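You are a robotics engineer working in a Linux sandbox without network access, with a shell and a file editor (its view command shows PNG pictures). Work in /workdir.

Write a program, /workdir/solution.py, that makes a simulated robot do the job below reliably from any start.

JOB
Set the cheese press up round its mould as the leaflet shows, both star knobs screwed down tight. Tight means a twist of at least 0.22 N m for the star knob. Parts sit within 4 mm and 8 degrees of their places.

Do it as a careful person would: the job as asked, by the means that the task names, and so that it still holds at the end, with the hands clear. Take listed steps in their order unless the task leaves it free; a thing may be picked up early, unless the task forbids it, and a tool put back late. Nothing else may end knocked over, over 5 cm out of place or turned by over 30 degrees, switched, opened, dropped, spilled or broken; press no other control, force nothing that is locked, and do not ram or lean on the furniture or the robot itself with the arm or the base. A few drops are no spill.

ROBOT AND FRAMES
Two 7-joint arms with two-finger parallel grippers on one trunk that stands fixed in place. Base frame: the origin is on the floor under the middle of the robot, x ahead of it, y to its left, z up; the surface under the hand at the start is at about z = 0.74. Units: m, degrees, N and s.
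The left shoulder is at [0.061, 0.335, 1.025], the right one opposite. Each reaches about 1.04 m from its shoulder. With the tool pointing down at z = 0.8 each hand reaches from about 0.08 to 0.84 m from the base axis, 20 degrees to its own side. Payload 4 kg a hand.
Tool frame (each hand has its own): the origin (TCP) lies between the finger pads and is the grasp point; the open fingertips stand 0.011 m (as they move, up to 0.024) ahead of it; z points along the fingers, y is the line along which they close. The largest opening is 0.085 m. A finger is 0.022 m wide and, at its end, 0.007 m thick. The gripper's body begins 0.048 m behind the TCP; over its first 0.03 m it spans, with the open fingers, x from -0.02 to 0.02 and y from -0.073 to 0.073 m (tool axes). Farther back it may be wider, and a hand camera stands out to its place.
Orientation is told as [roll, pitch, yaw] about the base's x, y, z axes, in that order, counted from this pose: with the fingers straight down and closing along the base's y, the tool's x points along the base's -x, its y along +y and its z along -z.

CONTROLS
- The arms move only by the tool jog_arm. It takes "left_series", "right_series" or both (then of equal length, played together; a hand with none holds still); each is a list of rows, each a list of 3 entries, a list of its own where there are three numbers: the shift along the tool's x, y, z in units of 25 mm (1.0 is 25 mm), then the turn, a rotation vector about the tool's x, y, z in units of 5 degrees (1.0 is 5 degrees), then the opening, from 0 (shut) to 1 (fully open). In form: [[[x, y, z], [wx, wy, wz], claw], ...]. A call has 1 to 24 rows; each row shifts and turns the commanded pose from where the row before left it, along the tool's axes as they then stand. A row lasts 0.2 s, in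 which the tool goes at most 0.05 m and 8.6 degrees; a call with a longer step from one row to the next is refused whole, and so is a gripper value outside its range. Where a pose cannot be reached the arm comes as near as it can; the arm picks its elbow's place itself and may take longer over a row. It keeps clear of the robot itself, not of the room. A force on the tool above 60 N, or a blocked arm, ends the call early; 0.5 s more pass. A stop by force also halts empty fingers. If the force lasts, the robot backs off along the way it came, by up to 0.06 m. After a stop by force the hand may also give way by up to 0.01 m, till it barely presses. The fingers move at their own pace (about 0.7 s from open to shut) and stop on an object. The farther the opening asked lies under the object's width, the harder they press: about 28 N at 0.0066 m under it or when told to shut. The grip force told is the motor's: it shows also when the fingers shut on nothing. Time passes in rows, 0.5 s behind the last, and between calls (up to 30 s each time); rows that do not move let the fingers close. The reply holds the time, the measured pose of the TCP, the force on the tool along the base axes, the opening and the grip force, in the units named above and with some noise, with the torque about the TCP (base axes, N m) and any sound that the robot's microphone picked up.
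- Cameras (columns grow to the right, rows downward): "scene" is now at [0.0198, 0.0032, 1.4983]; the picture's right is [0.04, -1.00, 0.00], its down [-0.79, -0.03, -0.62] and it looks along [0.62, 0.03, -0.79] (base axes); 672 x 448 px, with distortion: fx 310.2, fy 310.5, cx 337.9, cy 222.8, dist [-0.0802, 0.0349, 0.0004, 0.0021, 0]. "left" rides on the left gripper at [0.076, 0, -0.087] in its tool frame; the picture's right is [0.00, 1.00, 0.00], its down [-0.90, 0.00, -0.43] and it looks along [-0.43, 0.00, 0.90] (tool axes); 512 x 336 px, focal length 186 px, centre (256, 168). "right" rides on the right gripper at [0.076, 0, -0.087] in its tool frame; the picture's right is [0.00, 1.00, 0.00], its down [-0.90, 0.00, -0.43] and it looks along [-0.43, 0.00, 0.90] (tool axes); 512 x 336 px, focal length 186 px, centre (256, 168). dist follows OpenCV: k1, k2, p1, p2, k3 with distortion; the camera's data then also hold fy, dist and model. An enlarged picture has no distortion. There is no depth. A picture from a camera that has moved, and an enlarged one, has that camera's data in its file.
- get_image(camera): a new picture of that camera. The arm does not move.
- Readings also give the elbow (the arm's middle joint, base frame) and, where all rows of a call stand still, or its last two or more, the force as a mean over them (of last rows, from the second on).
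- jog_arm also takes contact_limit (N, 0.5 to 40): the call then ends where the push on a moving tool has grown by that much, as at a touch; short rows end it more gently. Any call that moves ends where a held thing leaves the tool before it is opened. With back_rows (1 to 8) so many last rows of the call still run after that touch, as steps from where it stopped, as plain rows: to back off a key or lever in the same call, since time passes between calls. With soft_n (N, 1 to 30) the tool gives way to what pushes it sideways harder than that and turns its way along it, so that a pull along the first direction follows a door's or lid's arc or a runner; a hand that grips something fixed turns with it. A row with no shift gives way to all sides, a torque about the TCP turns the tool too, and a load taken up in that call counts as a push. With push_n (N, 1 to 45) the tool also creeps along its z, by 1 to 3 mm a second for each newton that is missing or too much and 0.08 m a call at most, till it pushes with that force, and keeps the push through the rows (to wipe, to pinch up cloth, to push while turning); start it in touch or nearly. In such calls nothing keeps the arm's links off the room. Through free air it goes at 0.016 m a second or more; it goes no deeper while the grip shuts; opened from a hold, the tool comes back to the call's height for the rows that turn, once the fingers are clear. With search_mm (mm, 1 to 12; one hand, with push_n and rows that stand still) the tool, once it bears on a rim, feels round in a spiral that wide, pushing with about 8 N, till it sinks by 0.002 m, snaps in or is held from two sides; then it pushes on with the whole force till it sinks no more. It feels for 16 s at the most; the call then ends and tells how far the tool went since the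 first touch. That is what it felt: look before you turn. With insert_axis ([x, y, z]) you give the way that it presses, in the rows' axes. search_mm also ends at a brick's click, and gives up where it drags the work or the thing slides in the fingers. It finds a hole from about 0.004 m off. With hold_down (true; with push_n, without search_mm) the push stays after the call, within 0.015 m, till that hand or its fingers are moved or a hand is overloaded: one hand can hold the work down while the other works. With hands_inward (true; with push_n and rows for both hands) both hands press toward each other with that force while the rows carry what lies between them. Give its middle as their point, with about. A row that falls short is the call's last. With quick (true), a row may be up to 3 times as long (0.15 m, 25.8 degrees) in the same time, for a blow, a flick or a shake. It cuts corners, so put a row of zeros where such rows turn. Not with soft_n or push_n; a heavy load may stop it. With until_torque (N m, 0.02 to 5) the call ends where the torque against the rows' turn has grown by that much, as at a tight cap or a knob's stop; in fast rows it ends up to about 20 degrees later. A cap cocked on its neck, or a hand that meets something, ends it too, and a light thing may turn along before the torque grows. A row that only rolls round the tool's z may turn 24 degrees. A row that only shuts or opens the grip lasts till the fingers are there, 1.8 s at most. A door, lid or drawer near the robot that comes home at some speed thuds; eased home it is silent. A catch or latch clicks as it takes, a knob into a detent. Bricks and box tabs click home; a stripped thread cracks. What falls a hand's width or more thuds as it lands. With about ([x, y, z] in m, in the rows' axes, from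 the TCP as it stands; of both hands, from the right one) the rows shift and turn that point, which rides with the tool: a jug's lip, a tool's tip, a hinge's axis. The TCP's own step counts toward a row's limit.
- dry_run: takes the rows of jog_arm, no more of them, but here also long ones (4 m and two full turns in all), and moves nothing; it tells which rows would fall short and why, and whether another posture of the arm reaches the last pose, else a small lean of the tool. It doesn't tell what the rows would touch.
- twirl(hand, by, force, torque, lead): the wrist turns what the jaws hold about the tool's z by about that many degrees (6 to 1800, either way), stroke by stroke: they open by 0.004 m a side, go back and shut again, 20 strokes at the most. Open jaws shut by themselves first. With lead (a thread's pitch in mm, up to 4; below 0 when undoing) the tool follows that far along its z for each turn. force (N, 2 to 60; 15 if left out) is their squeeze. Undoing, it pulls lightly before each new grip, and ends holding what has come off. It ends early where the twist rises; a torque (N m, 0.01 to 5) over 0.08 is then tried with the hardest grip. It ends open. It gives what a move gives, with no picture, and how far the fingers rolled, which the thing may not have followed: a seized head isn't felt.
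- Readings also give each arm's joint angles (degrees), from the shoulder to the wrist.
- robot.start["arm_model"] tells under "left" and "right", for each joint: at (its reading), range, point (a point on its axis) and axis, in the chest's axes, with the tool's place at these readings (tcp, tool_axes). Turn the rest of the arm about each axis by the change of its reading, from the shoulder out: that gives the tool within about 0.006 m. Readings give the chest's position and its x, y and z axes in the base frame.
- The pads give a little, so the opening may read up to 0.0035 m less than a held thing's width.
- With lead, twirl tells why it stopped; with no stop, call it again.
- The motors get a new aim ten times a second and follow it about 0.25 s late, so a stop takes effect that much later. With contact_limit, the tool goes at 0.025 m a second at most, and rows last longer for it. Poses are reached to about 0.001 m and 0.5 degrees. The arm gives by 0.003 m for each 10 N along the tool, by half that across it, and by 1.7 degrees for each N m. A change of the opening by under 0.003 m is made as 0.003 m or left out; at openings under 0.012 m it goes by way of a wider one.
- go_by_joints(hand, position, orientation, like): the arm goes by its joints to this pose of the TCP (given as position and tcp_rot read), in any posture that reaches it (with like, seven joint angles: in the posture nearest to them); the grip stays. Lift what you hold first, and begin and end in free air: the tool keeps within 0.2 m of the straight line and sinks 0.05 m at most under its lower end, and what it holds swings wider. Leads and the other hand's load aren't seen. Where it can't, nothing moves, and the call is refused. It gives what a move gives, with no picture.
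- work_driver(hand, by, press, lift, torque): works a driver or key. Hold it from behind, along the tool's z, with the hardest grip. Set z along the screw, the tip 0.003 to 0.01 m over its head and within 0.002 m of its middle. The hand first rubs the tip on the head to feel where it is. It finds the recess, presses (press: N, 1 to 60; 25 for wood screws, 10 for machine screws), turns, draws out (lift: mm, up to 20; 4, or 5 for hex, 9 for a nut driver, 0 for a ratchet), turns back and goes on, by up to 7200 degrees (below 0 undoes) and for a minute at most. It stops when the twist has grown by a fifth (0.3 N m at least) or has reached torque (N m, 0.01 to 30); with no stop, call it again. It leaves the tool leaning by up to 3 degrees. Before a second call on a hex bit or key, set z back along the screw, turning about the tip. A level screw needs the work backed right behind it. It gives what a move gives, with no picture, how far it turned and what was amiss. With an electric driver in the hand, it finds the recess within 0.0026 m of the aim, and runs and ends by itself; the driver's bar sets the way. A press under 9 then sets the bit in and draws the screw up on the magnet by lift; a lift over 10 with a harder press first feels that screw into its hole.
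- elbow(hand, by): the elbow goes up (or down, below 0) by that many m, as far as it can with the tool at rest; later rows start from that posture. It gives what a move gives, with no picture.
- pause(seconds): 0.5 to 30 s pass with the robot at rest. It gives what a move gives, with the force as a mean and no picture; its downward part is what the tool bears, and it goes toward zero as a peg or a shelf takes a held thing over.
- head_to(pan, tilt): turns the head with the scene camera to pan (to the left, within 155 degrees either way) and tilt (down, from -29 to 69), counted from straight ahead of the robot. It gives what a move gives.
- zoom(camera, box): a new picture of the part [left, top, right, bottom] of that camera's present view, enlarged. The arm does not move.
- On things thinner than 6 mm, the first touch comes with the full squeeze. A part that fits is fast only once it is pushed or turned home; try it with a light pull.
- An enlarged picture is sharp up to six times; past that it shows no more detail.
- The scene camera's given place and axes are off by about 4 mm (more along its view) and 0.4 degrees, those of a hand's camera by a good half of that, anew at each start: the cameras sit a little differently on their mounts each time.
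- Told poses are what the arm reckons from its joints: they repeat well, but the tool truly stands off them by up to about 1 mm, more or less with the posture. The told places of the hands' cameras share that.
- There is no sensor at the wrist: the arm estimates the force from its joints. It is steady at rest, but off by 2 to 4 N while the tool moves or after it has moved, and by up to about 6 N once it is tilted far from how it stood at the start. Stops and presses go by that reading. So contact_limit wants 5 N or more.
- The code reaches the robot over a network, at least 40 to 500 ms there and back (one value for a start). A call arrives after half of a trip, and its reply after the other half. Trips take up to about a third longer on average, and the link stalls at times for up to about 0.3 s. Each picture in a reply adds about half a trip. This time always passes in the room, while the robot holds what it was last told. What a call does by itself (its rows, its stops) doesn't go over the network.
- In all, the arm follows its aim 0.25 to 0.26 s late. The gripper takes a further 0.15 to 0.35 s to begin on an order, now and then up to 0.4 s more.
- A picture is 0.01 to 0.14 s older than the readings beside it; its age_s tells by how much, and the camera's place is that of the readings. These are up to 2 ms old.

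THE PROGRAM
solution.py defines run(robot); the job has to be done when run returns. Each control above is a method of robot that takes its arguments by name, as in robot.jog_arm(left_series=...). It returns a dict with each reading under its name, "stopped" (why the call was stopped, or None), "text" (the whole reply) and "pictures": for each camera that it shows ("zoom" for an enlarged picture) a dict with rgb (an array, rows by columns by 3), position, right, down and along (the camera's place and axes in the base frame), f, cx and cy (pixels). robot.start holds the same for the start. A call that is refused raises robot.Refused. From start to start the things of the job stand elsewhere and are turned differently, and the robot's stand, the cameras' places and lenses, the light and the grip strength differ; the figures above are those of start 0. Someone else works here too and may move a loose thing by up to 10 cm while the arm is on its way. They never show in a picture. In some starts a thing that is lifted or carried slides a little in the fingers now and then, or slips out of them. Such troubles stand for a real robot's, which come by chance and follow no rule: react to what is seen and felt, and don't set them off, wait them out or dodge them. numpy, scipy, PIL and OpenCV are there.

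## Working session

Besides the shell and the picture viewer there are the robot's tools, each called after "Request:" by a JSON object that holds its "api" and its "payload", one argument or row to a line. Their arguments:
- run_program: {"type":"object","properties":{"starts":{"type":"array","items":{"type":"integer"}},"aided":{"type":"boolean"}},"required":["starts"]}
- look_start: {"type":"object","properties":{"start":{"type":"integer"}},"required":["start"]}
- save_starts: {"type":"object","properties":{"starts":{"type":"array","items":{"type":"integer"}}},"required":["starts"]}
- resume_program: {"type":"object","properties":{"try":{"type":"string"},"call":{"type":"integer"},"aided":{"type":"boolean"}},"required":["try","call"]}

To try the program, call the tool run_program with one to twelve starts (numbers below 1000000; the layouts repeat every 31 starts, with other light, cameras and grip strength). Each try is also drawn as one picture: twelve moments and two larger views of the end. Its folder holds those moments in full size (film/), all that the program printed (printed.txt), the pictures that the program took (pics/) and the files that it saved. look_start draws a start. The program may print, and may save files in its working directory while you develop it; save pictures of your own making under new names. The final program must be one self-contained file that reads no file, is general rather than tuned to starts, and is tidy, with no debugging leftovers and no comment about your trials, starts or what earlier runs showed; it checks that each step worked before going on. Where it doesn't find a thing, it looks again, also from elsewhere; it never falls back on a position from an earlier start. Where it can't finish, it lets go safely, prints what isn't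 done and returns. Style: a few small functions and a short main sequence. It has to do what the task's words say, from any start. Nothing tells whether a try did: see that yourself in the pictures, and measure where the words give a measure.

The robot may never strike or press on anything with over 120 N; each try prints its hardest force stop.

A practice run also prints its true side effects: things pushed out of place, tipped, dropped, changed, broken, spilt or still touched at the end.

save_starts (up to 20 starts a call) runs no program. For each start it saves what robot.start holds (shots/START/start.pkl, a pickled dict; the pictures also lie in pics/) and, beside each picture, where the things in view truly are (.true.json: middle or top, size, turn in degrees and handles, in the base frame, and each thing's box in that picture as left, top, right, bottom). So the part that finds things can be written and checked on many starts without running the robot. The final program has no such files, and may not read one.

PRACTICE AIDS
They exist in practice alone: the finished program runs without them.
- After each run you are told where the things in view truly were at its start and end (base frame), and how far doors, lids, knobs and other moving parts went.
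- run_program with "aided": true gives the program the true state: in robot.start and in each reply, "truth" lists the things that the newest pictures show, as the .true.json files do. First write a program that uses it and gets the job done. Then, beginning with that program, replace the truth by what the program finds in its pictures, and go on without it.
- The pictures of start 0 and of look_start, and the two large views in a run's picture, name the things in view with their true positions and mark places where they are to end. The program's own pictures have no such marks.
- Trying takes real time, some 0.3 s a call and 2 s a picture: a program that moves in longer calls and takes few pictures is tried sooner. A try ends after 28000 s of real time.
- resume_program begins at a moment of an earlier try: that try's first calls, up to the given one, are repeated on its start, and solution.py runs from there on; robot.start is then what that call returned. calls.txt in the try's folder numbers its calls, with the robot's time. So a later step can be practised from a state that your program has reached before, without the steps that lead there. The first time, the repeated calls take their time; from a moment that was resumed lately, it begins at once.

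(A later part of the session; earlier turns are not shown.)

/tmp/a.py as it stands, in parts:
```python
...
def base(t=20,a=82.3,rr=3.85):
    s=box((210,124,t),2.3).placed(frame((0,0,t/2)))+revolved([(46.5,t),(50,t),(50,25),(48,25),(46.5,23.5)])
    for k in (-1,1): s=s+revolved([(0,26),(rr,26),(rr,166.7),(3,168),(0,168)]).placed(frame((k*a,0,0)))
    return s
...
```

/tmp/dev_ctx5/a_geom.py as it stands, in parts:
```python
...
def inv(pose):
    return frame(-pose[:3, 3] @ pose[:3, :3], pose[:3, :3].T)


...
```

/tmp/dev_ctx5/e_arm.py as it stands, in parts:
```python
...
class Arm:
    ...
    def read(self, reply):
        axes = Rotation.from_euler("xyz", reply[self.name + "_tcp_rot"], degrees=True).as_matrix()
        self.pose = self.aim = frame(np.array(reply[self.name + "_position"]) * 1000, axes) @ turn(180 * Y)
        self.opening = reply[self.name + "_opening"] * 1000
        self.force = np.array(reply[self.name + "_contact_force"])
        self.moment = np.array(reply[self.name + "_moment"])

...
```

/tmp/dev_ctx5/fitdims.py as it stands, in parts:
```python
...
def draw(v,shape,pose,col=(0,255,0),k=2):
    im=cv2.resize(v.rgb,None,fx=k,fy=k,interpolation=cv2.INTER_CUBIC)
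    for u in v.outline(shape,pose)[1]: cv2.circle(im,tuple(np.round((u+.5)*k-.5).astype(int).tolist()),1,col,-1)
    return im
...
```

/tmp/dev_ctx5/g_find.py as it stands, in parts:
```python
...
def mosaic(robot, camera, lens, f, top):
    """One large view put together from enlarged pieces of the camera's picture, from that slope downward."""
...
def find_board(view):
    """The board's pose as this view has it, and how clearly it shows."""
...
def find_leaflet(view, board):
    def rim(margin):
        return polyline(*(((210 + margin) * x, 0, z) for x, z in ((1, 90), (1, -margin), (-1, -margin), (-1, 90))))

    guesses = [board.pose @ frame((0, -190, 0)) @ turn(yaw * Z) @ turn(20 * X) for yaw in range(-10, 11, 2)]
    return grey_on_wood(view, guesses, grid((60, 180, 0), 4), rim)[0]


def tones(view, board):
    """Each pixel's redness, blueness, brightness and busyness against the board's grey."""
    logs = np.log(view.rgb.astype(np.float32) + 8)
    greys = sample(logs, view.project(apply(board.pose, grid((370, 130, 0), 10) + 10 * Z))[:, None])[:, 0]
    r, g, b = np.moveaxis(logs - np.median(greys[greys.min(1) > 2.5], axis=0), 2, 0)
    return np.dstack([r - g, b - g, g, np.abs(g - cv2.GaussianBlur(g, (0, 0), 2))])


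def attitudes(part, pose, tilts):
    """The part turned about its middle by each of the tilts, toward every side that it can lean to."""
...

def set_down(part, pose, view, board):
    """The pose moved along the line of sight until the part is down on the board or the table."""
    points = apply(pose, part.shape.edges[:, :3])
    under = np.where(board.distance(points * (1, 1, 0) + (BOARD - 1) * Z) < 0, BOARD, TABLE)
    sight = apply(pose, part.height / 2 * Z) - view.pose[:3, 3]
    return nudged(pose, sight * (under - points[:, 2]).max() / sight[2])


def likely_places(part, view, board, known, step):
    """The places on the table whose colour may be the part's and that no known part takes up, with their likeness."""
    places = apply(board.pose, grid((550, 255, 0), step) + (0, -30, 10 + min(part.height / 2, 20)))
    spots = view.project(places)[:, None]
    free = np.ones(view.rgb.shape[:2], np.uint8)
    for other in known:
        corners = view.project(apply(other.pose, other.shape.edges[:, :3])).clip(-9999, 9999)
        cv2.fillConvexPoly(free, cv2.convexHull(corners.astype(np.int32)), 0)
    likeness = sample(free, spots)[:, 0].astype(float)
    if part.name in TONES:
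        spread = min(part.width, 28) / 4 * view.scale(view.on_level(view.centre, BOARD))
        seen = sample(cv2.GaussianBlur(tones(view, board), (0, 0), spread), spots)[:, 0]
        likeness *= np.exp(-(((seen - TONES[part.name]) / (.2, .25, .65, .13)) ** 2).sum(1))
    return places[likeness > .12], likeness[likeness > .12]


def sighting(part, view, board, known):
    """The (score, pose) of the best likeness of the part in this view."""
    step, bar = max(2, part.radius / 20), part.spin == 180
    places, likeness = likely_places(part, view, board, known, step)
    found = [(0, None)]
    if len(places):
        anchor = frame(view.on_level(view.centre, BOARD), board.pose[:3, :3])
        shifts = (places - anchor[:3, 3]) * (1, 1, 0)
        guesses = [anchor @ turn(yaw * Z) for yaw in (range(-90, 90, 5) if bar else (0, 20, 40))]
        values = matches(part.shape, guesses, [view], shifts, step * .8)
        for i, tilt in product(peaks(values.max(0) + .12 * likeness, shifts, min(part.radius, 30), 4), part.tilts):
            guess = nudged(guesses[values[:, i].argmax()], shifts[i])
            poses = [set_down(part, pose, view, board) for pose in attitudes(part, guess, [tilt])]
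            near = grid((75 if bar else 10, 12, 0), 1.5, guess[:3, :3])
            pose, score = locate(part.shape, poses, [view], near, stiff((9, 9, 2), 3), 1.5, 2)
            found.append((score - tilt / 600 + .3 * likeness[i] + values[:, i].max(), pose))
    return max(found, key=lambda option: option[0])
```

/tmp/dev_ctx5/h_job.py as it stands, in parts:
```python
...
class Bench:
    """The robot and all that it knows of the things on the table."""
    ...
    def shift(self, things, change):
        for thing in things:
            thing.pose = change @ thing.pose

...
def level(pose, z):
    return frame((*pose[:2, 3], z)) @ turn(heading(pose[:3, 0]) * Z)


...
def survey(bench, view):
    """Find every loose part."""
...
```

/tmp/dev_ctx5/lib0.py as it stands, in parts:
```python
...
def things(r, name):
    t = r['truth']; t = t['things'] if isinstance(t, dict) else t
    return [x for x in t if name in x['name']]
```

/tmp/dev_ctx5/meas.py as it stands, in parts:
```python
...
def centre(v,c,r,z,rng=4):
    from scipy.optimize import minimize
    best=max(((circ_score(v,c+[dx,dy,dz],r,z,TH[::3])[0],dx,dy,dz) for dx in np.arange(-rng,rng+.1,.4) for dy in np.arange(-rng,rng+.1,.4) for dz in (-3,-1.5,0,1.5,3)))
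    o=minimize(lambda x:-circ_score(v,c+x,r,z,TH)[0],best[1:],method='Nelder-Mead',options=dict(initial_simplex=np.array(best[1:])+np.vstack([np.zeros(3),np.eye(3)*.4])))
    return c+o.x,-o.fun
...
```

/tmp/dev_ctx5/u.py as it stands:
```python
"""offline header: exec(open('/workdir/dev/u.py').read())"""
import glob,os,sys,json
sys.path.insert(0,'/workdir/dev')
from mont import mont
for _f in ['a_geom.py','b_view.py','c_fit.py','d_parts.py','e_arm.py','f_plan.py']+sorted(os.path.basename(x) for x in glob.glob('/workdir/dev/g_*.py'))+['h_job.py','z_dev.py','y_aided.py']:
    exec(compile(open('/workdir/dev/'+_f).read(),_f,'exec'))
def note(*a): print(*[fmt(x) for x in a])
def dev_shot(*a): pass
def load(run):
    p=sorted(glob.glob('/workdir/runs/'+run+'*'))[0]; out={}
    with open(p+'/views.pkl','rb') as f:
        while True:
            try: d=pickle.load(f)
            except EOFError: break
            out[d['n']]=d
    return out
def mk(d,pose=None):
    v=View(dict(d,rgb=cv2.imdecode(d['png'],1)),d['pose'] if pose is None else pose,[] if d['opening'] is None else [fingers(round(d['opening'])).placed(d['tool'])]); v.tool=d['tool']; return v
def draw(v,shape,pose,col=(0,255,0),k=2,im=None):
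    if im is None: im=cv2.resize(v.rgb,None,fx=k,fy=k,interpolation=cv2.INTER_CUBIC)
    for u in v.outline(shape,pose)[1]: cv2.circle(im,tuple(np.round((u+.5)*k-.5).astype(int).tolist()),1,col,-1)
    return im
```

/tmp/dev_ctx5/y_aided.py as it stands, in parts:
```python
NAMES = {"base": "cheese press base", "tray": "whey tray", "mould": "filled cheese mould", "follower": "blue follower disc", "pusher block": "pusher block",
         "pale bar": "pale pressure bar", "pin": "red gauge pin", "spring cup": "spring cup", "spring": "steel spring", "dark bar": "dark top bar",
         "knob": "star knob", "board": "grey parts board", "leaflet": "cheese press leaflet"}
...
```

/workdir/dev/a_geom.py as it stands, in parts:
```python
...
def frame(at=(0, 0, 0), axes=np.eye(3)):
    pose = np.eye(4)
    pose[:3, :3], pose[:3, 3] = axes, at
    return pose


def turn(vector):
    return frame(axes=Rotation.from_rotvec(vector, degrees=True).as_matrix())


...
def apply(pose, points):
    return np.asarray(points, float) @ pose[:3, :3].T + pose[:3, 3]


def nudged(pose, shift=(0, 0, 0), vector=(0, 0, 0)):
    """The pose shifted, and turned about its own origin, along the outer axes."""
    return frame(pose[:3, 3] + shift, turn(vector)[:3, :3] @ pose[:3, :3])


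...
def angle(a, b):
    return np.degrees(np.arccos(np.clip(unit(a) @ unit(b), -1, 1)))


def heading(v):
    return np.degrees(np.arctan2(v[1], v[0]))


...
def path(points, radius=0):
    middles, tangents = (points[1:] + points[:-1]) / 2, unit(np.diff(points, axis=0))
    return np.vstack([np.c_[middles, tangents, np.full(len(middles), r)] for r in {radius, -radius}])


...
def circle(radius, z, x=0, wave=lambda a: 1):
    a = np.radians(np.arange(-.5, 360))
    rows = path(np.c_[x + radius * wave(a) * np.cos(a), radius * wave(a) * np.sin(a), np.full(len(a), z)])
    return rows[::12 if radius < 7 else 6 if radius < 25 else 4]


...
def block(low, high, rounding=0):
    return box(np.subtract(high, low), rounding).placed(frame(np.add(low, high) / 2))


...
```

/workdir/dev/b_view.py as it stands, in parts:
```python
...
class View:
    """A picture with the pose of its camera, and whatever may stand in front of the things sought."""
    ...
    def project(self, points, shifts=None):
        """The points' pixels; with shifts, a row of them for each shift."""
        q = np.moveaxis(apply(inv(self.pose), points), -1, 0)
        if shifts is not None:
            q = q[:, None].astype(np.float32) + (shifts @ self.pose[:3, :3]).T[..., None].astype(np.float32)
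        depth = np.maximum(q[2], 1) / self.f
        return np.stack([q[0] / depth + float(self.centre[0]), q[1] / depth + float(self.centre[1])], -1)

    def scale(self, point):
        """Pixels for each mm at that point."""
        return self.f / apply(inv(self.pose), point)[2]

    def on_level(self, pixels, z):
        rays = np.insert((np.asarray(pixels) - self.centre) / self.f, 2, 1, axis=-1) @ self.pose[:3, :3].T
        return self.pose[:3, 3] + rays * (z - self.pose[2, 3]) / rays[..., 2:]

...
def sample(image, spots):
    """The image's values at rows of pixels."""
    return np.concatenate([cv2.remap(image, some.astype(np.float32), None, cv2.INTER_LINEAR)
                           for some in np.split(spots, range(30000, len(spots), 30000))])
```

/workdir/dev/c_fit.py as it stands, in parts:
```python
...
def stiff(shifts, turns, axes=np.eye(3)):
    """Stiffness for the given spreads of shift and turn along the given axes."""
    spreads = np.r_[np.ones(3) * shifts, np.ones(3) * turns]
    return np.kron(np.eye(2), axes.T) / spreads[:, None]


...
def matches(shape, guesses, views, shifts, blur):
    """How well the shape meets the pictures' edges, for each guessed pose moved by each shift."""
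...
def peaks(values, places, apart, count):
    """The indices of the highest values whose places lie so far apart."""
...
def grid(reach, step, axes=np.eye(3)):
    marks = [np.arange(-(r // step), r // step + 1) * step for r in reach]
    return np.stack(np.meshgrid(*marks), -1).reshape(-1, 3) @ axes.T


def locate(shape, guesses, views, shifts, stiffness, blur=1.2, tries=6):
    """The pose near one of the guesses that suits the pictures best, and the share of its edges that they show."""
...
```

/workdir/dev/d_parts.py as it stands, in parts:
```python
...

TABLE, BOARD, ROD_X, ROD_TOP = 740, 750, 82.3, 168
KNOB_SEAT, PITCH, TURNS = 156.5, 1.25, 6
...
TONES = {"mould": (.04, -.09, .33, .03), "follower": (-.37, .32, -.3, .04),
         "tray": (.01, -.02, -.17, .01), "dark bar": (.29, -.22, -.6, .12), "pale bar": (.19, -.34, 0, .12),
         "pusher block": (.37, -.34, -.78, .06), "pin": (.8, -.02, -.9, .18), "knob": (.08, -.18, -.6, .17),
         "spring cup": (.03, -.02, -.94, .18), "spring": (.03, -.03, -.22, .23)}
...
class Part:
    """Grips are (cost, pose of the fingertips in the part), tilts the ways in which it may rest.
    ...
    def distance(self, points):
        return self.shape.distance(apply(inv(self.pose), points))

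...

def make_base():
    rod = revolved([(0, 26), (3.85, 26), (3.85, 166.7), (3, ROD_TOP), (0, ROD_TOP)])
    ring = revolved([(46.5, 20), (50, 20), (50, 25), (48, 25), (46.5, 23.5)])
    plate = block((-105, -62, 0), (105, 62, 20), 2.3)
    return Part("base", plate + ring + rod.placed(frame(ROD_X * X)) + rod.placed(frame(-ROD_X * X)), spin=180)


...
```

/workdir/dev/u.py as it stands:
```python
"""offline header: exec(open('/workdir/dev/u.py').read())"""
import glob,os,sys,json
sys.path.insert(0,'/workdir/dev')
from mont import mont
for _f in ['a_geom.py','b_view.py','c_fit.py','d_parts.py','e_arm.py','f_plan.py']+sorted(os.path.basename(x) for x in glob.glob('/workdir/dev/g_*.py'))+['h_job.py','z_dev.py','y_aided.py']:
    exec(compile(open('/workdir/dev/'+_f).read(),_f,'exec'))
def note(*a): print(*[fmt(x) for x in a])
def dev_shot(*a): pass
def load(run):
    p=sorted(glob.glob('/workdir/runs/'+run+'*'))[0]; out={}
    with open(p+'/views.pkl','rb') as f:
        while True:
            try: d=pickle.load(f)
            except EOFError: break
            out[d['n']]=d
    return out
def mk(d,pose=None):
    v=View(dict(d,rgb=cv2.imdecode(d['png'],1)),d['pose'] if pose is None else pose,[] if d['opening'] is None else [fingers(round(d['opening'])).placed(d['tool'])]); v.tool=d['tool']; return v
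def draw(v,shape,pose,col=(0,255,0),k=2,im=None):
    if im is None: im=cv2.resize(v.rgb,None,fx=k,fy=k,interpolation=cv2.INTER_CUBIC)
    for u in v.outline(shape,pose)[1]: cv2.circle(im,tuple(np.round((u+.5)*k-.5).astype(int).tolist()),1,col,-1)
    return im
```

```bash
cd /workdir; grep -hE "held|lowered|felt|slipped" runs/026_*/log.txt | sed -E 's/^\[([0-9]+) r[0-9]+ c[0-9]+\] +/\1 /; s/  +/ /g' | awk '{ if ($2=="lowered") {printf "      -> %s %s %s %s\n",$3,$4,$5,$6} else printf "%s", $0; if ($2!="held" && $2!="lowered") printf "\n"}' | cut -c1-150 | head -100
```

```text
109 held tray 0.48 2 [-1.19 -1.01 -0.68 2.62 1.76 -0.4 ] 3.60      -> [ 0.1 0.32 1.95
197 held mould 0.57 1 [ 0.02 0.03 0.63 -0.44 0.45 0. ] 69.70      -> [ 0.13 0.04 -0.21
247 held follower 0.50 1 [-1.95 -0. 3.35 -0.01 2.04 0. ] 19.90      -> [-0.79 0.63 -1.41 -0.17
302 STOP left jog_arm stopped in row 12 (left hand): the held thing left the tool; the commanded pose is now the meas [746.1 240.8 988.7] [-1. -0.3 0.
302 TROUBLE the pusher block slipped out
123 held tray 0.58 1 [ 0.7 -1.43 -2.72 4.06 1.95 -0.47] 3.20      -> [ 0.41 0.5 2.57
135 held tray 0.57 1 [ 0.26 0.02 0.02 -0.16 0.1 0.21] 3.20      -> [ 0.2 0. 1.37
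191 held mould 0.63 1 [-1.12 0. 0.8 -0.05 0.07 0. ] 68.80      -> [ 0.69 0.15 0.23
240 held follower 0.61 1 [-0.7 0.05 0.43 0.31 0.25 -0. ] 20.20      -> [ 0.43 -0.21 -0.47
298 held pusher block 0.68 1 [ 0.74 -0.05 0.22 0.29 0.3 0.12] 39.60      -> [-0.17 0.38 -0.06 -0.3
351 held pale bar 0.73 1 [-0.29 0.02 0.21 -0.01 -0.08 -0.29] 28.10      -> [ 0.75 1.06 28.69
366 held pale bar 0.75 1 [ 0.28 0.02 0.1 0.17 -5.8 0.47] 28.10      -> [-0.07 0.14 36.11 0.22
384 STOP right jog_arm stopped in row 2 (right hand): it sank and bears again, or is held from two sides; the commande [599.1 -57.3 872.5] [1.6 0.2 0.
384 felt [ 0.33 1.64 -0.09 0.9 0.27 -0.72] [1.6 0.2 0.9] [-0.13 0.05 0.23]
433 held spring cup 0.72 1 [-0.59 0.01 0.68 0.02 -0.06 0.01] 28.10      -> [ 0.49 -0.26 -0.31
494 held spring cup 0.75 1 [ 0.25 0.05 0.83 0.11 -0.34 0.03] 28.10      -> [-0.05 -0.14 -0.15 0.15
554 held spring 0.51 1 [ 0.47 -0.01 -0.09 0.01 0.23 -0.03] 22.00      -> [ 0.21 -0.09 -0.57
669 held spring 0.55 1 [ 1.91 -0.02 -3.34 -0.4 4.12 0.03] 21.60      -> [ 0.76 -0.8 2.48
718 held pin 0.62 1 [-0.59 -0.02 -0.33 0.05 0.64 -0. ] 7.90      -> [ 0.21 -0.55 -1.13
757 held dark bar 0.66 1 [ 0.44 -0. 0.07 -0.03 0.37 -0.17] 28.10      -> [ 0.56 -0. -0.56
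811 held knob 0.66 1 [ 1.12 -0.02 -1.11 -0.16 0.73 0.33] 33.10      -> [ 0.21 -0.46 0.12
866 held knob 0.72 1 [ 0.71 0.01 -0.95 0.53 0.75 -0.08] 33.80      -> [0.18 0.96 0.38 0.24
98 held tray 0.39 2 [-1.73 -1.23 0.75 2.15 0.66 -0.38] 3.60      -> [ 0.01 -0.31 0.25
159 held mould 0.61 1 [-0.23 0.05 -0.66 -0.13 0.47 0. ] 69.20      -> [ 0.2 -0.08 0.88
199 held follower 0.54 1 [-0.94 -0.03 1.04 -0.2 0.82 0. ] 20.00      -> [-0.33 0.22 0.33 -0.14
253 held pusher block 0.77 1 [0.03 0.02 0.63 0.55 0.03 0.11] 40.00      -> [ 0.29 -0.09 -0.39
299 held pale bar 0.73 1 [-1.07 0.04 -0.81 -0.01 0.1 -0.01] 28.00      -> [ 0.48 -0.02 0.61
345 held spring cup 0.77 1 [ 0.26 0.02 0.75 -0.01 0.02 0.05] 27.60      -> [ 0.21 -0.37 -0.47
407 held spring cup 0.74 1 [-0.63 0.02 0.7 0.29 -0.72 -0.03] 28.00      -> [ 0.43 -0.02 -0.57
465 STOP left jog_arm stopped in row 7 (left hand): the held thing left the tool; the commanded pose is now the measu [593.2 123.2 914.8] [-1. -0.4 -1
465 TROUBLE the spring slipped out
524 held spring 0.51 2 [-5. -0.08 6.29 -0.02 13.8 0.03] 21.20      -> [-1.49 -4.5 23.42 -0.23
537 held spring 0.51 1 [ 2.48 -0.02 -3.84 0.09 0.49 0.12] 21.20      -> [-1.31 -2.56 9.68 -0.03
562 STOP left jog_arm stopped in row 2 (left hand): it sank and bears again, or is held from two sides; the commanded [621.7 59.9 891. ] [-1. -2.9 1.5
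562 felt [-1.41 0.84 -8.02 0.07 -0.4 -0.21] [-1. -2.9 1.5] [ 0.39 -0.15 -0.17]
640 held spring 0.51 1 [-3.06 0.01 0.33 -0.08 -2.51 0.02] 21.60      -> [ 0.32 -0.47 24.93
651 held spring 0.54 1 [-0.47 -0.01 0.51 -0.06 0.27 0.12] 21.60      -> [-0.31 -0.59 24.62 -0.07
670 felt [ 3.19 8.61 23.42 0.04 -0.04 -0.24] [-3.1 1.6 3. ] [-0.21 -0.41 0. ]
673 held spring 0.55 1 [-0.03 0.01 0.03 0.06 0.03 0.01] 21.60      -> [-0.31 0.22 23.7 -0.08
698 felt [ 1.09 4.92 23.2 0.12 -0. -0.02] [-2.1 -1.9 4.4] [-0.11 -0.19 0. ]
872 held spring 0.40 2 [-0.57 0.02 2.17 0.47 3.74 -0.14] 22.00      -> [ 0.63 -0.39 24.12
884 held spring 0.40 2 [ 0.86 0.01 -1.57 0.22 -0.64 -0.11] 22.00      -> [ 0.54 -0.04 25.26
909 felt [ 1.44 -2.14 23.66 0.2 0.03 -0.11] [-2.2 2.5 4.8] [-0.18 -0.09 -0.06]
912 held spring 0.41 2 [-4.03 -0.08 1.85 0.33 -7.71 -0.14] 22.00      -> [ 0.32 0.21 53.09
925 STOP right jog_arm stopped in row 2 (right hand): it sank and bears again, or is held from two sides; the commande [618.2 58.2 924.5] [-2.8 1.1 1.
925 felt [ 1.02 4.21 22.79 1.09 -0.36 -0.06] [-2.8 1.1 1.5] [-0.14 -0.47 0.12]
1022 held spring 0.42 2 [-1.82 0.03 -0.03 -0.13 -7.52 0.03] 21.20      -> [-0.03 0.35 23.62 0.21
1033 held spring 0.46 2 [ 1.46 -0.01 -2.27 0.15 -2.45 0.05] 21.20      -> [-0.34 0.79 26.3 -0.22
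1059 felt [ 0.06 9.29 24.7 -0.29 0.42 -0.57] [-6.8 -4. 7.2] [-0.09 -0.19 -0.04]
1062 held spring 0.48 1 [-0.23 0.01 0.73 0.56 2.8 -0.03] 21.20      -> [-0.37 1.11 26.75 -0.04
1087 felt [-8.67 -0.19 24.95 0.23 -0.4 -0.03] [1.3 0.9 4.5] [-0.31 -0.25 0.1 ]
96 held tray 0.63 1 [ 0.02 -1.28 -0.81 4.56 0.04 -0. ] 3.20      -> [ 0.68 0.23 1.13
151 held mould 0.66 1 [-0.34 0.01 -2.05 -0.09 0.56 0. ] 68.80      -> [-0.14 0.36 1.68 0.18
192 held follower 0.60 1 [-0.25 -0.01 -0.72 -0.22 0.26 0. ] 20.00      -> [0.64 0.21 0.78 0.06
246 held pusher block 0.79 1 [-0.21 0.01 0.22 0.05 0.44 0. ] 40.00      -> [ 0.51 -0.17 0.39
280 held pale bar 0.78 1 [-1.12 0.02 -0.12 0.1 0.07 -0.04] 28.00      -> [ 0.07 0.03 0.12
332 held spring cup 0.75 1 [-0.57 0.02 0.15 0.04 0.24 0.01] 28.00      -> [ 0.15 0.78 -0.98
389 held spring cup 0.79 1 [-0.7 0.01 -0.31 0.2 -0.01 -0.03] 28.00      -> [ 0.2 0.18 -0.62
450 held spring 0.50 1 [ 0.28 -0.02 -0.06 -0.5 2.45 -0. ] 22.00      -> [ 0.17 0.19 -0.92
639 held spring 0.53 1 [ 1.09 -0.02 0. -0.22 1.77 -0.29] 21.20      -> [ 0.51 -0.25 1.02
700 held pin 0.61 1 [ 2.06 -0.01 -2.7 -0.07 0.22 0. ] 8.00      -> [-0.27 0.33 12.81 0.02
707 held pin 0.60 1 [-0.03 -0.01 0.06 0.01 0.01 -0.02] 8.00      -> [ 0.33 -0.49 12.74
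717 STOP right jog_arm stopped in row 2 (right hand): it sank and bears again, or is held from two sides; the commande [568.3 48.3 916. ] [0.6 1.5 1.4
717 felt [ 0.93 1.81 1.64 0.13 -0.06 0.24] [0.6 1.5 1.4] [0.12 0.2 0.04]
757 held dark bar 0.66 1 [ 0.6 0.03 -1.01 0.04 -0.67 -0.15] 28.00      -> [ 0.03 -0. 1.46
812 held knob 0.69 1 [ 1.18 0.02 0.27 0.22 0.59 -0.29] 33.20      -> [ 0.47 -0.33 0.73
858 held knob 0.72 1 [ 0.94 0.03 -1.84 0.47 0.82 -0.29] 34.00      -> [-0.73 1.47 1.23 0.02
100 held tray 0.36 2 [-1.97 -1.12 0.35 2.98 0.35 -0.55] 4.40      -> [ 0.34 -0.05 0.37
158 held mould 0.65 1 [ 0.45 -0.03 0.33 0.95 -2.83 0.75] 70.00      -> [-0.7 -0.08 1.75 0.08
199 held follower 0.61 1 [-1.81 -0.01 1.03 0.01 0.47 0.03] 19.60      -> [-0.13 0.63 -0.66 -0.11
256 held pusher block 0.74 1 [ 0.5 0.02 0.28 -0.42 0.26 -0.12] 39.20      -> [ 0.14 -0.23 0.03
104 held tray 0.47 2 [-1.98 -1.18 0.47 2.44 2.09 -0.84] 3.00      -> [-0.12 -0.07 0.94 -0.14
161 STOP right jog_arm stopped in row 20 (right hand): the held thing left the tool; the commanded pose is now the mea [780. -49.4 968.4] [1.3 0.2 0.9
161 TROUBLE the mould slipped out
231 held mould 0.62 1 [ 0.16 -0.01 0.65 0.31 -2.88 0.24] 68.80      -> [ 0.06 0.51 1.73
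275 held follower 0.51 1 [ 0.11 -0.02 0.05 -0.1 0.46 -0. ] 19.40      -> [-0.57 -0.04 0.05 0.24
330 held pusher block 0.56 1 [ 0.24 -0.04 0.58 -0.07 -1.17 0.04] 39.10      -> [ 0.31 0.14 -0.49
367 held pale bar 0.84 1 [-0.24 0.01 1.45 -0.22 0.79 -0.24] 28.10      -> [ 0.85 0.37 34.99
380 held pale bar 0.83 1 [-0.09 0. 0.22 -0.03 0.12 0.09] 28.10      -> [ 0.34 -0.05 0.14
428 held spring cup 0.79 1 [-0.02 0. 2.24 -0.05 -0.34 0.04] 28.10      -> [-0. -0.05 0.04 -0.21
484 held spring cup 0.78 1 [-1.25 0.03 0.28 0.32 -0.87 -0.11] 27.40      -> [ 0.75 -0.04 -0.14
543 held spring 0.55 1 [ 1.21 0.02 -1.02 -0.48 -0.11 -0.12] 21.70      -> [0.74 0.16 0.24 0.02
598 held spring 0.57 1 [ 3.1 -0.06 -0.79 0.12 -0.19 0.18] 22.00      -> [ 0.47 0.09 0.21
656 held pin 0.48 1 [-3.07 0.01 0.1 0.33 2.16 0.12] 8.00      -> [ 0.52 0.02 8.33
665 held pin 0.53 1 [-0.58 -0.02 0.52 -0.36 -1.92 -0.03] 8.00      -> [-0.02 0.13 -1.26 -0.02
703 held dark bar 0.74 1 [-1.13 -0.04 0.3 0.21 -0.15 0.02] 28.10      -> [ 0.39 -0.52 0.6
747 held knob 0.48 1 [ 0.87 -0.04 0.14 -0.02 -2.1 -0.9 ] 32.30      -> [ 1.61 0.01 -0.44
800 held knob 0.68 1 [ 1.16 0.02 -0.46 -0.18 -0.11 -0.22] 33.80      -> [ 0.25 -0.25 0.69
1222 held knob 0.38 2 [-1.84 0.15 6.4 0.15 -5.35 -0.04] 33.10
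```

```bash
cd /workdir; cat dev/s.py; ls -d runs/016* runs/021* runs/022* runs/026*; python3 - <<'EOF'
import pickle,glob
d=pickle.load(open(glob.glob('/workdir/runs/016_start*/survey.pkl')[0],'rb')); print(d.keys())
EOF
```

```text
exec(open('/workdir/dev/u.py').read())
def sload(s,run='016'):
    d=pickle.load(open(f'/workdir/runs/{run}_start{s}/survey.pkl','rb'))
    return d, stitched(d['pics'],size=(2200,1300),centre=(1250 if s==6 else 1100,550))
SS=(0,1,2,3,4,5,6,7,8,9,11)
runs/016_start0
runs/016_start1
runs/016_start11
runs/016_start2
runs/016_start3
runs/016_start4
runs/016_start5
runs/016_start6
runs/016_start7
runs/016_start8
runs/016_start9
runs/021_start34
runs/021_start36
runs/021_start41
runs/022_start41
runs/026_start31
runs/026_start32
runs/026_start33
runs/026_start34
runs/026_start36
runs/026_start42
dict_keys(['truth', 'pics', 'lens', 'head'])
```

```bash
cd /workdir; mkdir -p /tmp/dev_ctx6 && cp dev/*.py /tmp/dev_ctx6/; cat > /tmp/mkcache.py <<'EOF'
exec(open('/workdir/dev/u.py').read())
C={}
def truth(s): return pickle.load(open(f'/workdir/runs/027_start{62+s%31}/truth.pkl','rb'))
for r in sorted(glob.glob('/workdir/runs/02[1267]_start*')):
    n=os.path.basename(r); s=int(n.split('start')[1]); D=load(n)
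    S=[d for d in D.values() if d['tag']=='survey']
    if not S: continue
    d=S[0]
    C[n]=dict(pic=dict(rgb=cv2.imdecode(d['png'],1),f=d['f'],cx=d['cx'],cy=d['cy']),pose=d['pose'],truth=truth(s),
       sides=[(dict(rgb=cv2.imdecode(e['png'],1),f=e['f'],cx=e['cx'],cy=e['cy']),e['pose']) for e in D.values() if e['tag']=='sides' and n.startswith('027')])
for r in sorted(glob.glob('/workdir/runs/016_start*')):
    n=os.path.basename(r); s=int(n.split('start')[1]); d=pickle.load(open(r+'/survey.pkl','rb'))
    it=iter(d['pics'])
    globals()['zoom']=lambda *a: next(it)
    v=mosaic(None,None,None,1100,-.32)
    C[n]=dict(pic=dict(rgb=v.rgb,f=v.f,cx=v.centre[0]+.5,cy=v.centre[1]+.5),pose=v.pose,truth=truth(s),sides=[])
os.makedirs('/tmp/svc',exist_ok=True)
for n,c in C.items(): pickle.dump(c,open(f'/tmp/svc/{n}.pkl','wb'))
print(list(C))
EOF
OMP_NUM_THREADS=1 python3 /tmp/mkcache.py
```

```text
Traceback (most recent call last):
  File "/tmp/mkcache.py", line 5, in <module>
    n=os.path.basename(r); s=int(n.split('start')[1]); D=load(n)
                                                         ~~~~^^^
  File "<string>", line 11, in load
FileNotFoundError: [Errno 2] No such file or directory: '/workdir/runs/021_start34/views.pkl'
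```

```bash
cd /workdir; sed -i "s#    n=os.path.basename(r); s=int(n.split('start')\[1\]); D=load(n)#    if not os.path.exists(r+'/views.pkl'): continue\n    n=os.path.basename(r); s=int(n.split('start')[1]); D=load(n)#" /tmp/mkcache.py; OMP_NUM_THREADS=1 python3 /tmp/mkcache.py
```

```text
['022_start41', '026_start31', '026_start32', '026_start33', '026_start34', '026_start36', '026_start42', '027_start62', '027_start63', '027_start64', '027_start65', '027_start66', '027_start67', '027_start68', '027_start69', '027_start70', '027_start71', '027_start72', '027_start73', '016_start0', '016_start1', '016_start11', '016_start2', '016_start3', '016_start4', '016_start5', '016_start6', '016_start7', '016_start8', '016_start9']
```

```bash
cd /workdir; python3 - <<'EOF'
s=open('dev/g_find.py').read()
i=s.index('def set_down')
s=s[:i]+'''def set_down(part, pose, view, board):
    """The pose moved along the line of sight until the part is down on the table, the board or a bar's rests."""
    points = apply(pose, part.shape.edges[:, :3])
    under = np.full(len(points), TABLE)
    for z in (BOARD, RESTS) if part.spin == 180 else (BOARD,):
        under[board.distance(points * (1, 1, 0) + (z - 1) * Z) < 0] = z
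    sight = apply(pose, part.height / 2 * Z) - view.pose[:3, 3]
    return nudged(pose, sight * (under - points[:, 2]).max() / sight[2])


def likely_places(part, view, board, known, step):
    """The places on the table whose colour may be the part's and that no known part takes up, with their likeness."""
    places = apply(board.pose, grid((550, 255, 0), step) + (0, -30, 10 + min(part.height / 2, 20)))
    spots = view.project(places)[:, None]
    spread = min(part.width or 28, 28) / 4 * view.scale(view.on_level(view.centre, BOARD))
    free = np.ones(view.rgb.shape[:2], np.uint8)
    for other in known:
        corners = view.project(apply(other.pose, other.shape.edges[:, :3])).clip(-9999, 9999)
        hull = cv2.convexHull(corners.astype(np.int32))
        cv2.polylines(cv2.fillConvexPoly(free, hull, 0), [hull], True, 0, int(2 * spread) + 1)
    likeness = sample(free, spots)[:, 0].astype(float)
    if part.name in TONES:
        seen = sample(cv2.GaussianBlur(tones(view, board), (0, 0), spread), spots)[:, 0]
        likeness /= (1 + (((seen - TONES[part.name]) / (.2, .25, .65, .13)) ** 2).sum(1) / 2) ** 2
    return places[likeness > .1], likeness[likeness > .1]


def sightings(part, view, board, known):
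    """The (score, pose) of each likeness of the part in this view."""
    step, bar = max(2, part.radius / 20), part.spin == 180
    places, likeness = likely_places(part, view, board, known, step)
    if len(places) == 0:
        return
    anchor = frame(view.on_level(view.centre, BOARD), board.pose[:3, :3])
    shifts = (places - anchor[:3, 3]) * (1, 1, 0)
    guesses = [anchor @ turn(yaw * Z) for yaw in (range(-90, 90, 4) if bar else (0, 20, 40))]
    guesses += [set_down(part, pose, view, board) for pose in attitudes(part, anchor, {90} & {*part.tilts})]
    values = matches(part.shape, guesses, [view], shifts, step * .8)
    for i in peaks(values.max(0) + .12 * likeness, shifts, min(part.radius, 30), 5):
        guess = nudged(guesses[values[:, i].argmax()], shifts[i])
        near = grid((75 if bar else 10, 12, 0), 1.5, turn(heading(guess[:3, 0]) * Z)[:3, :3])
        for tilt in (tilt for tilt in part.tilts if tilt <= 90):
            poses = [set_down(part, pose, view, board) for pose in attitudes(part, guess, [tilt])]
            pose, score = locate(part.shape, poses, [view], near, stiff((9, 9, 2), 3), 1.5, 2)
            yield score - min(tilt, 45) / 600 + .3 * likeness[i] + values[:, i].max(), pose
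'''
open('dev/g_find.py','w').write(s)
s=open('dev/d_parts.py').read()
s=s.replace("TABLE, BOARD, ROD_X, ROD_TOP = 740, 750, 82.3, 168","TABLE, BOARD, RESTS, ROD_X, ROD_TOP = 740, 750, 758, 82.3, 168")
open('dev/d_parts.py','w').write(s)
EOF
cat > /tmp/sv.py <<'EOF'
exec(open('/workdir/dev/u.py').read())
from multiprocessing import Pool
cv2.setNumThreads(1)
class FakeRobot:
    Refused=Exception
    start=pickle.load(open('/workdir/shots/0/start.pkl','rb'))
def prep(run):
    c=pickle.load(open(f'/tmp/svc/{run}.pkl','rb')); v=View(c['pic'],c['pose'],faint=.45); T=c['truth']
    b=Bench(FakeRobot())
    seen,_=find_board(v); b.board.pose=level(seen,TABLE); v.pose=b.board.pose@inv(seen)@v.pose
    b.leaflet.pose=find_leaflet(v,b.board)
    b.base.pose=level(max(sightings(b.base,v,b.board,[b.leaflet]),key=lambda f:f[0])[1],BOARD)
    tb=next(t for t in T if 'base' in t['name']); off=np.r_[np.array(tb['centre'][:2])*1000-b.base.pose[:2,3],0]
    v.pose=nudged(v.pose,off); b.shift([b.board,b.leaflet,b.base],frame(off))
    return b,v,T,off,c
def one(run):
    t0=time.process_time()
    b,v,T,off,c=prep(run)
    known=[b.leaflet]; out=[]
    for name in TONES:
        for p in [p for p in b.things if p.name==name]:
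            F=sorted(sightings(p,v,b.board,known),key=lambda f:-f[0])
            if not F: out.append(f"   {p.name} NONE"); continue
            p.pose=F[0][1]; known.append(p)
            ts=[t for t in T if t['name']==NAMES[p.name]]
            def err(pose):
                m=apply(pose,p.height/2*Z); t=min(ts,key=lambda t:np.linalg.norm(np.array(t['centre'])*1000-m)); return m-np.array(t['centre'])*1000,t
            e,t=err(p.pose); dy=(heading(p.pose[:3,0])-t['yaw']+90)%180-90 if p.spin==180 else 0
            tl=angle(p.pose[:3,2],Z); wrong=[f[0] for f in F if np.linalg.norm(err(f[1])[0])>25]; mg=F[0][0]-wrong[0] if wrong else 9
            if np.linalg.norm(e)>13 or abs(dy)>2.5 or abs(tl-min(t['tilt'],180-t['tilt']))>40 or mg<.12: out.append(f"   {p.name} err {e.round(0)} dyaw {dy:.0f} tilt {tl:.0f}/{t['tilt']} score {F[0][0]:.2f} margin {mg:.2f} at {t['centre']}")
    return "\n".join([f"{run} off {off[:2].round(1)} t {time.process_time()-t0:.0f}"]+out)
if __name__=='__main__':
    runs=[r for r in sorted(os.path.basename(x)[:-4] for x in glob.glob('/tmp/svc/*.pkl')) if not sys.argv[1:] or any(a in r for a in sys.argv[1:])]
    with Pool(2) as p:
        for r in p.imap(one,runs): print(r,flush=True)
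EOF
OMP_NUM_THREADS=1 timeout 575 python3 /tmp/sv.py 026 027
```

```text
026_start31 off [-7.   0.6] t 66
   pin err [ 3. -2. -1.] dyaw 0 tilt 3/0 score 0.68 margin 0.11 at [0.59, -0.2, 0.782]
026_start32 off [-8.8 -2.1] t 66
026_start33 off [0.7 0.3] t 67
   pin err [ 3. -2. -1.] dyaw 0 tilt 2/0 score 0.73 margin 0.12 at [0.568, -0.219, 0.782]
026_start34 off [-7.4 -5. ] t 66
026_start36 off [ 0.4 -4. ] t 67
   pale bar err [56. -2. -8.] dyaw -1 tilt 2/0 score 0.76 margin 0.00 at [0.633, 0.069, 0.765]
026_start42 off [-5.7  1.8] t 69
   pale bar err [ 3. -0. -1.] dyaw -2 tilt 2/0 score 0.79 margin 0.05 at [0.633, 0.09, 0.765]
   pin err [ 8. -2. -0.] dyaw 0 tilt 3/0 score 0.69 margin 0.05 at [0.69, -0.1, 0.782]
   spring cup err [-3.  0.  0.] dyaw 0 tilt 37/30 score 0.63 margin 0.10 at [0.537, -0.141, 0.751]
027_start62 off [ 0.7 -4.6] t 70
027_start63 off [1.8 2.6] t 68
   pin err [-0. -1. -1.] dyaw 0 tilt 2/0 score 0.67 margin 0.09 at [0.536, -0.233, 0.782]
027_start64 off [-1.7 -6.8] t 72
   pin err [ 2. -2. -1.] dyaw 0 tilt 3/0 score 0.72 margin 0.11 at [0.568, -0.219, 0.782]
027_start65 off [-4.5 -0.2] t 73
027_start66 off [-5.3  1.5] t 66
027_start67 off [-5.9 -1.8] t 64
   dark bar err [-1.  0. -2.] dyaw 1 tilt 1/0 score 1.05 margin 0.11 at [0.58, 0.069, 0.764]
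   knob err [-10.   4.   8.] dyaw 0 tilt 10/12 score 0.83 margin 0.35 at [0.688, -0.331, 0.751]
027_start68 off [-1.8 -9.4] t 68
   pin err [ 2. -1. -0.] dyaw 0 tilt 2/0 score 0.71 margin 0.11 at [0.59, -0.25, 0.782]
   spring cup err [-3.  0.  4.] dyaw 0 tilt 20/37 score 0.63 margin 0.11 at [0.439, 0.166, 0.752]
   spring cup err [-1.  1. -1.] dyaw 0 tilt 21/35 score 0.61 margin 0.10 at [0.439, -0.272, 0.752]
027_start69 off [-6.2  0.2] t 65
```

```bash
cd /workdir; cat > /tmp/tn.py <<'EOF'
exec(open('/tmp/sv.py').read().split("def one")[0])
def one(run):
    b,v,T,off,c=prep(run); tn=tones(v,b.board); out={}
    for p in b.things[3:]:
        spread=min(p.width,28)/4*v.scale(v.on_level(v.centre,BOARD)); im=cv2.GaussianBlur(tn,(0,0),spread)
        rows=[]
        for t in T:
            if t['name']==NAMES[p.name]:
                pl=np.array(t['centre'])*1000+grid((4,4,0),2); seen=sample(im,v.project(pl)[:,None])[:,0]
                d=(((seen-TONES[p.name])/(.2,.25,.65,.13))**2).sum(1); rows.append(np.r_[seen[d.argmin()],d.min()])
        out[p.name]=rows
    return run,out
if __name__=='__main__':
    runs=sorted(os.path.basename(x)[:-4] for x in glob.glob('/tmp/svc/*.pkl'))
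    with Pool(2) as p: R=p.map(one,runs)
    pickle.dump(R,open('/tmp/tn.pkl','wb'))
    for name in TONES:
        A=np.array([r for _,o in R for r in o[name]]); who=[run for run,o in R for r in o[name]]
        print(f'{name:13s}',np.median(A,0),'sd',A.std(0)[:4],'worst',[(who[i][4:],A[i].round(2).tolist()) for i in np.argsort(-A[:,4])[:2]])
EOF
OMP_NUM_THREADS=1 timeout 575 python3 /tmp/tn.py
```

```text
mould         [ 0.04 -0.1   0.34  0.03  0.01] sd [0.01 0.01 0.03 0.01] worst [('start6', [0.03, -0.08, 0.25, 0.04, 0.02]), ('start71', [0.03, -0.08, 0.29, 0.02, 0.02])]
follower      [-0.38  0.31 -0.3   0.04  0.01] sd [0.01 0.01 0.02 0.01] worst [('start7', [-0.39, 0.32, -0.36, 0.03, 0.03]), ('start63', [-0.38, 0.31, -0.34, 0.02, 0.02])]
tray          [ 0.02 -0.03 -0.16  0.01  0.01] sd [0.01 0.02 0.05 0.  ] worst [('start34', [0.03, -0.07, -0.03, 0.01, 0.1]), ('start73', [0.04, -0.08, -0.16, 0.01, 0.08])]
dark bar      [ 0.29 -0.23 -0.59  0.12  0.04] sd [0.03 0.03 0.05 0.01] worst [('start42', [0.33, -0.3, -0.59, 0.12, 0.14]), ('start73', [0.32, -0.29, -0.59, 0.12, 0.12])]
pale bar      [ 0.18 -0.34  0.02  0.12  0.01] sd [0.01 0.01 0.02 0.01] worst [('start72', [0.15, -0.3, 0.02, 0.11, 0.08]), ('start71', [0.18, -0.36, -0.03, 0.09, 0.08])]
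pusher block  [ 0.36 -0.34 -0.74  0.06  0.02] sd [0.01 0.03 0.04 0.01] worst [('start67', [0.34, -0.29, -0.65, 0.06, 0.09]), ('start5', [0.34, -0.28, -0.76, 0.07, 0.09])]
pin           [ 0.81 -0.04 -0.92  0.18  0.05] sd [0.03 0.01 0.07 0.02] worst [('start3', [0.86, -0.06, -0.86, 0.2, 0.14]), ('start32', [0.73, -0.02, -0.89, 0.17, 0.13])]
knob          [ 0.09 -0.19 -0.7   0.15  0.19] sd [0.02 0.06 0.2  0.02] worst [('start63', [0.04, -0.07, -0.25, 0.11, 0.73]), ('start32', [0.04, -0.06, -0.28, 0.12, 0.66])]
spring cup    [ 0.02  0.   -0.9   0.19  0.09] sd [0.02 0.03 0.15 0.03] worst [('start1', [0.03, -0.02, -0.55, 0.24, 0.56]), ('start32', [0.02, 0.0, -0.59, 0.21, 0.37])]
spring        [ 0.02 -0.01 -0.21  0.23  0.02] sd [0.02 0.02 0.05 0.02] worst [('start65', [0.08, -0.11, -0.28, 0.26, 0.24]), ('start34', [0.08, -0.12, -0.18, 0.26, 0.24])]
```

```bash
cd /workdir; python3 - <<'EOF'
s=open('dev/g_find.py').read()
s=s.replace('''        likeness /= (1 + (((seen - TONES[part.name]) / (.2, .25, .65, .13)) ** 2).sum(1) / 2) ** 2
    return places[likeness > .1], likeness[likeness > .1]''','''        likeness *= np.exp(-(((seen - TONES[part.name]) / (.2, .25, .65, .13)) ** 2).sum(1))
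    return places[likeness > .12], likeness[likeness > .12]''')
s=s.replace("+ .3 * likeness[i]","+ .4 * likeness[i]")
open('dev/g_find.py','w').write(s)
s=open('dev/d_parts.py').read()
s=s.replace('''    plate = block((-105, -62, 0), (105, 62, 20), 2.3)
    return Part("base", plate + ring''','''    return Part("base", make_plate().shape + ring''')
s=s.replace('''def make_base():''','''def make_plate(pose=None):
    return Part("plate", block((-105, -62, 0), (105, 62, 20), 2.3), pose=pose)


def make_base():''')
open('dev/d_parts.py','w').write(s)
s=open('/tmp/sv.py').read()
s=s.replace("known=[b.leaflet]; out=[]","known=[b.leaflet,make_plate(b.base.pose)]; out=[]")
open('/tmp/sv.py','w').write(s)
EOF
grep -n "likeness" dev/g_find.py | head; OMP_NUM_THREADS=1 timeout 570 python3 /tmp/sv.py 022 026 027
```

```text
83:    """The places on the table whose colour may be the part's and that no known part takes up, with their likeness."""
92:    likeness = sample(free, spots)[:, 0].astype(float)
95:        likeness *= np.exp(-(((seen - TONES[part.name]) / (.2, .25, .65, .13)) ** 2).sum(1))
96:    return places[likeness > .12], likeness[likeness > .12]
100:    """The (score, pose) of each likeness of the part in this view."""
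102:    places, likeness = likely_places(part, view, board, known, step)
110:    for i in peaks(values.max(0) + .12 * likeness, shifts, min(part.radius, 30), 5):
116:            yield score - min(tilt, 45) / 600 + .4 * likeness[i] + values[:, i].max(), pose
022_start41 off [ 0.2 -1.6] t 39
026_start31 off [-7.   0.6] t 39
   pin err [ 3. -2. -1.] dyaw 0 tilt 3/0 score 0.73 margin 0.11 at [0.59, -0.2, 0.782]
026_start32 off [-8.8 -2.1] t 40
   knob err [-2. -1.  0.] dyaw 0 tilt 1/0 score 0.77 margin 0.11 at [0.459, -0.311, 0.759]
026_start33 off [0.7 0.3] t 40
   pin err [ 3. -2. -1.] dyaw 0 tilt 2/0 score 0.76 margin 0.12 at [0.568, -0.219, 0.782]
026_start34 off [-7.4 -5. ] t 40
026_start36 off [ 0.4 -4. ] t 41
   pale bar err [15. -0. -0.] dyaw -12 tilt 3/0 score 0.84 margin 0.24 at [0.633, 0.069, 0.765]
026_start42 off [-5.7  1.8] t 40
027_start62 off [ 0.7 -4.6] t 39
027_start63 off [1.8 2.6] t 37
   pin err [-0. -1. -1.] dyaw 0 tilt 2/0 score 0.70 margin 0.09 at [0.536, -0.233, 0.782]
   knob err [-2. -0.  0.] dyaw 0 tilt 2/0 score 0.74 margin 0.08 at [0.459, -0.311, 0.759]
027_start64 off [-1.7 -6.8] t 35
   pin err [ 2. -2. -1.] dyaw 0 tilt 3/0 score 0.76 margin 0.11 at [0.568, -0.219, 0.782]
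027_start65 off [-4.5 -0.2] t 35
027_start66 off [-5.3  1.5] t 35
027_start67 off [-5.9 -1.8] t 33
   knob err [-10.   4.   8.] dyaw 0 tilt 10/12 score 0.92 margin 0.44 at [0.688, -0.331, 0.751]
027_start68 off [-1.8 -9.4] t 33
   pin err [ 2. -1. -0.] dyaw 0 tilt 2/0 score 0.77 margin 0.11 at [0.59, -0.25, 0.782]
027_start69 off [-6.2  0.2] t 34
027_start70 off [-5.1 -2.8] t 33
027_start71 off [-6.2 -2.9] t 36
   pin err [ 2. -2. -1.] dyaw 0 tilt 2/0 score 0.82 margin 0.11 at [0.584, -0.143, 0.782]
027_start72 off [ 3.4 -3.1] t 36
027_start73 off [-2.  -2.4] t 37
```

```bash
cd /workdir; cat > /tmp/o.py <<'EOF'
exec(open('/tmp/sv.py').read().split("def one")[0])
b,v,T,off,c=prep('026_start36')
p=b.steps[4].part
known=[b.leaflet,make_plate(b.base.pose)]
for name in list(TONES)[:4]:
    for q in b.things:
        if q.name==name: q.pose=max(sightings(q,v,b.board,known),key=lambda f:f[0])[1]; known.append(q)
F=sorted(sightings(p,v,b.board,known),key=lambda f:-f[0])
for f in F[:6]: print(f[0],apply(f[1],7*Z),heading(f[1][:3,0]))
pl,lk=likely_places(p,v,b.board,known,5)
im=draw(v,p.shape,F[0][1],k=2)
for u,l in zip(v.project(pl),lk): cv2.circle(im,tuple((u*2).astype(int).tolist()),1,(255,0,int(255*l)),-1)
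u=(v.project(np.array([633,69,765.]))*2).astype(int)
cv2.imwrite('/tmp/m.png',im[u[1]-300:u[1]+250,u[0]-450:u[0]+450,::-1])
p=b.steps[9].part
F=sorted(sightings(p,v,b.board,known),key=lambda f:-f[0])
for f in F[:6]: print(f[0],apply(f[1],32*Z),angle(f[1][:3,2],Z))
EOF
OMP_NUM_THREADS=1 python3 /tmp/o.py
```

```text
0.8383488121107979 [647.99  68.56 764.79] 78.10302947846434
0.8097103052040123 [644.45  68.92 767.85] 78.70451961399998
0.7665916101932961 [636.34  69.26 770.06] 83.89138387218479
0.5951300508744928 [968.37 397.37 747.09] 78.5654538569936
0.5922109213229042 [956.56 395.38 749.79] 80.2250822903501
0.5774392905542036 [ 939.3  -231.04  746.88] 97.0910215488232
0.7880934562841138 [ 697.08 -122.21  781.8 ] 2.713668109100455
0.5563827830946952 [ 708.11 -124.25  781.87] 0.5046436754293445
0.5075111624113343 [ 723.66 -123.37  753.31] 90.93475856682379
0.47010711293620694 [ 761.33 -132.06  752.63] 92.4871109256506
```

View /tmp/m.png

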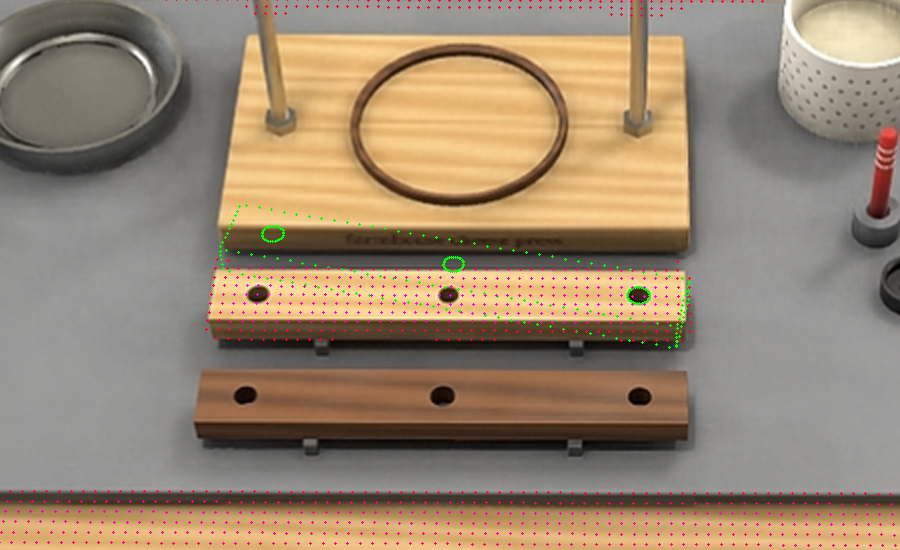

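```bash
cd /workdir; cat > /tmp/o.py <<'EOF'
exec(open('/tmp/sv.py').read().split("def one")[0])
b,v,T,off,c=prep('026_start36')
part=b.steps[4].part; board=b.board; view=v
known=[b.leaflet,make_plate(b.base.pose)]
step=max(2, part.radius / 20)
places, likeness = likely_places(part, view, board, known, step)
anchor = frame(view.on_level(view.centre, BOARD), board.pose[:3, :3]); print(anchor[:3,3],step,heading(board.pose[:3,0]))
shifts = (places - anchor[:3, 3]) * (1, 1, 0)
yaws=list(range(-90,90,3))
values = matches(part.shape, [anchor@turn(y*Z) for y in yaws], [view], shifts, step * .8)
for i in peaks(values.max(0) + .12 * likeness, shifts, 30, 5): print(places[i],likeness[i],values[:,i].max(),yaws[values[:,i].argmax()])
near=np.flatnonzero(np.linalg.norm(places[:,:2]-(638,69),axis=1)<12)
for i in near[np.argsort(-values[30,near])[:5]]: print('near',places[i],likeness[i],values[30,i],values[:,i].max())
print(locate(part.shape,[frame((633,69,758),board.pose[:3,:3])],[v],grid((9,9,0),1.5),stiff((9,9,2),3),1.5,2))
EOF
OMP_NUM_THREADS=1 python3 /tmp/o.py
```

```text
[650.53  -4.2  750.  ] 5.255424327831803 89.98338239826224
[643.59  64.5  757.  ] 0.9783992851997929 0.16856487342723098 -9
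[948.5  390.25 757.  ] 0.6091886479719042 0.1849919649303855 -12
[ 974.59 -240.41  757.  ] 0.5718087261832525 0.18265200684014393 9
[ 916.78 -235.14  757.  ] 0.5715550569636504 0.18126818515745136 9
[916.96 385.   757.  ] 0.5682039291955098 0.17954807675811757 -9
near [633.08  69.76 757.  ] 0.8587341924216861 0.17107418327658946 0.17107418327658946
near [638.33  69.76 757.  ] 0.9178797275932232 0.16797353136480672 0.16797353136480672
near [627.82  69.76 757.  ] 0.6202375070216034 0.16597582999404373 0.16806515563544902
near [648.85  69.75 757.  ] 0.9057812702559745 0.1635240179034714 0.16515930011152888
near [643.59  69.75 757.  ] 0.9340239550763149 0.16139820758013843 0.16595455695534153
(array([[ -0.01,  -1.  ,  -0.  , 631.43],
       [  1.  ,  -0.01,  -0.01,  69.77],
       [  0.01,  -0.  ,   1.  , 757.21],
       [  0.  ,   0.  ,   0.  ,   1.  ]]), np.float64(0.7714967398655094))
```

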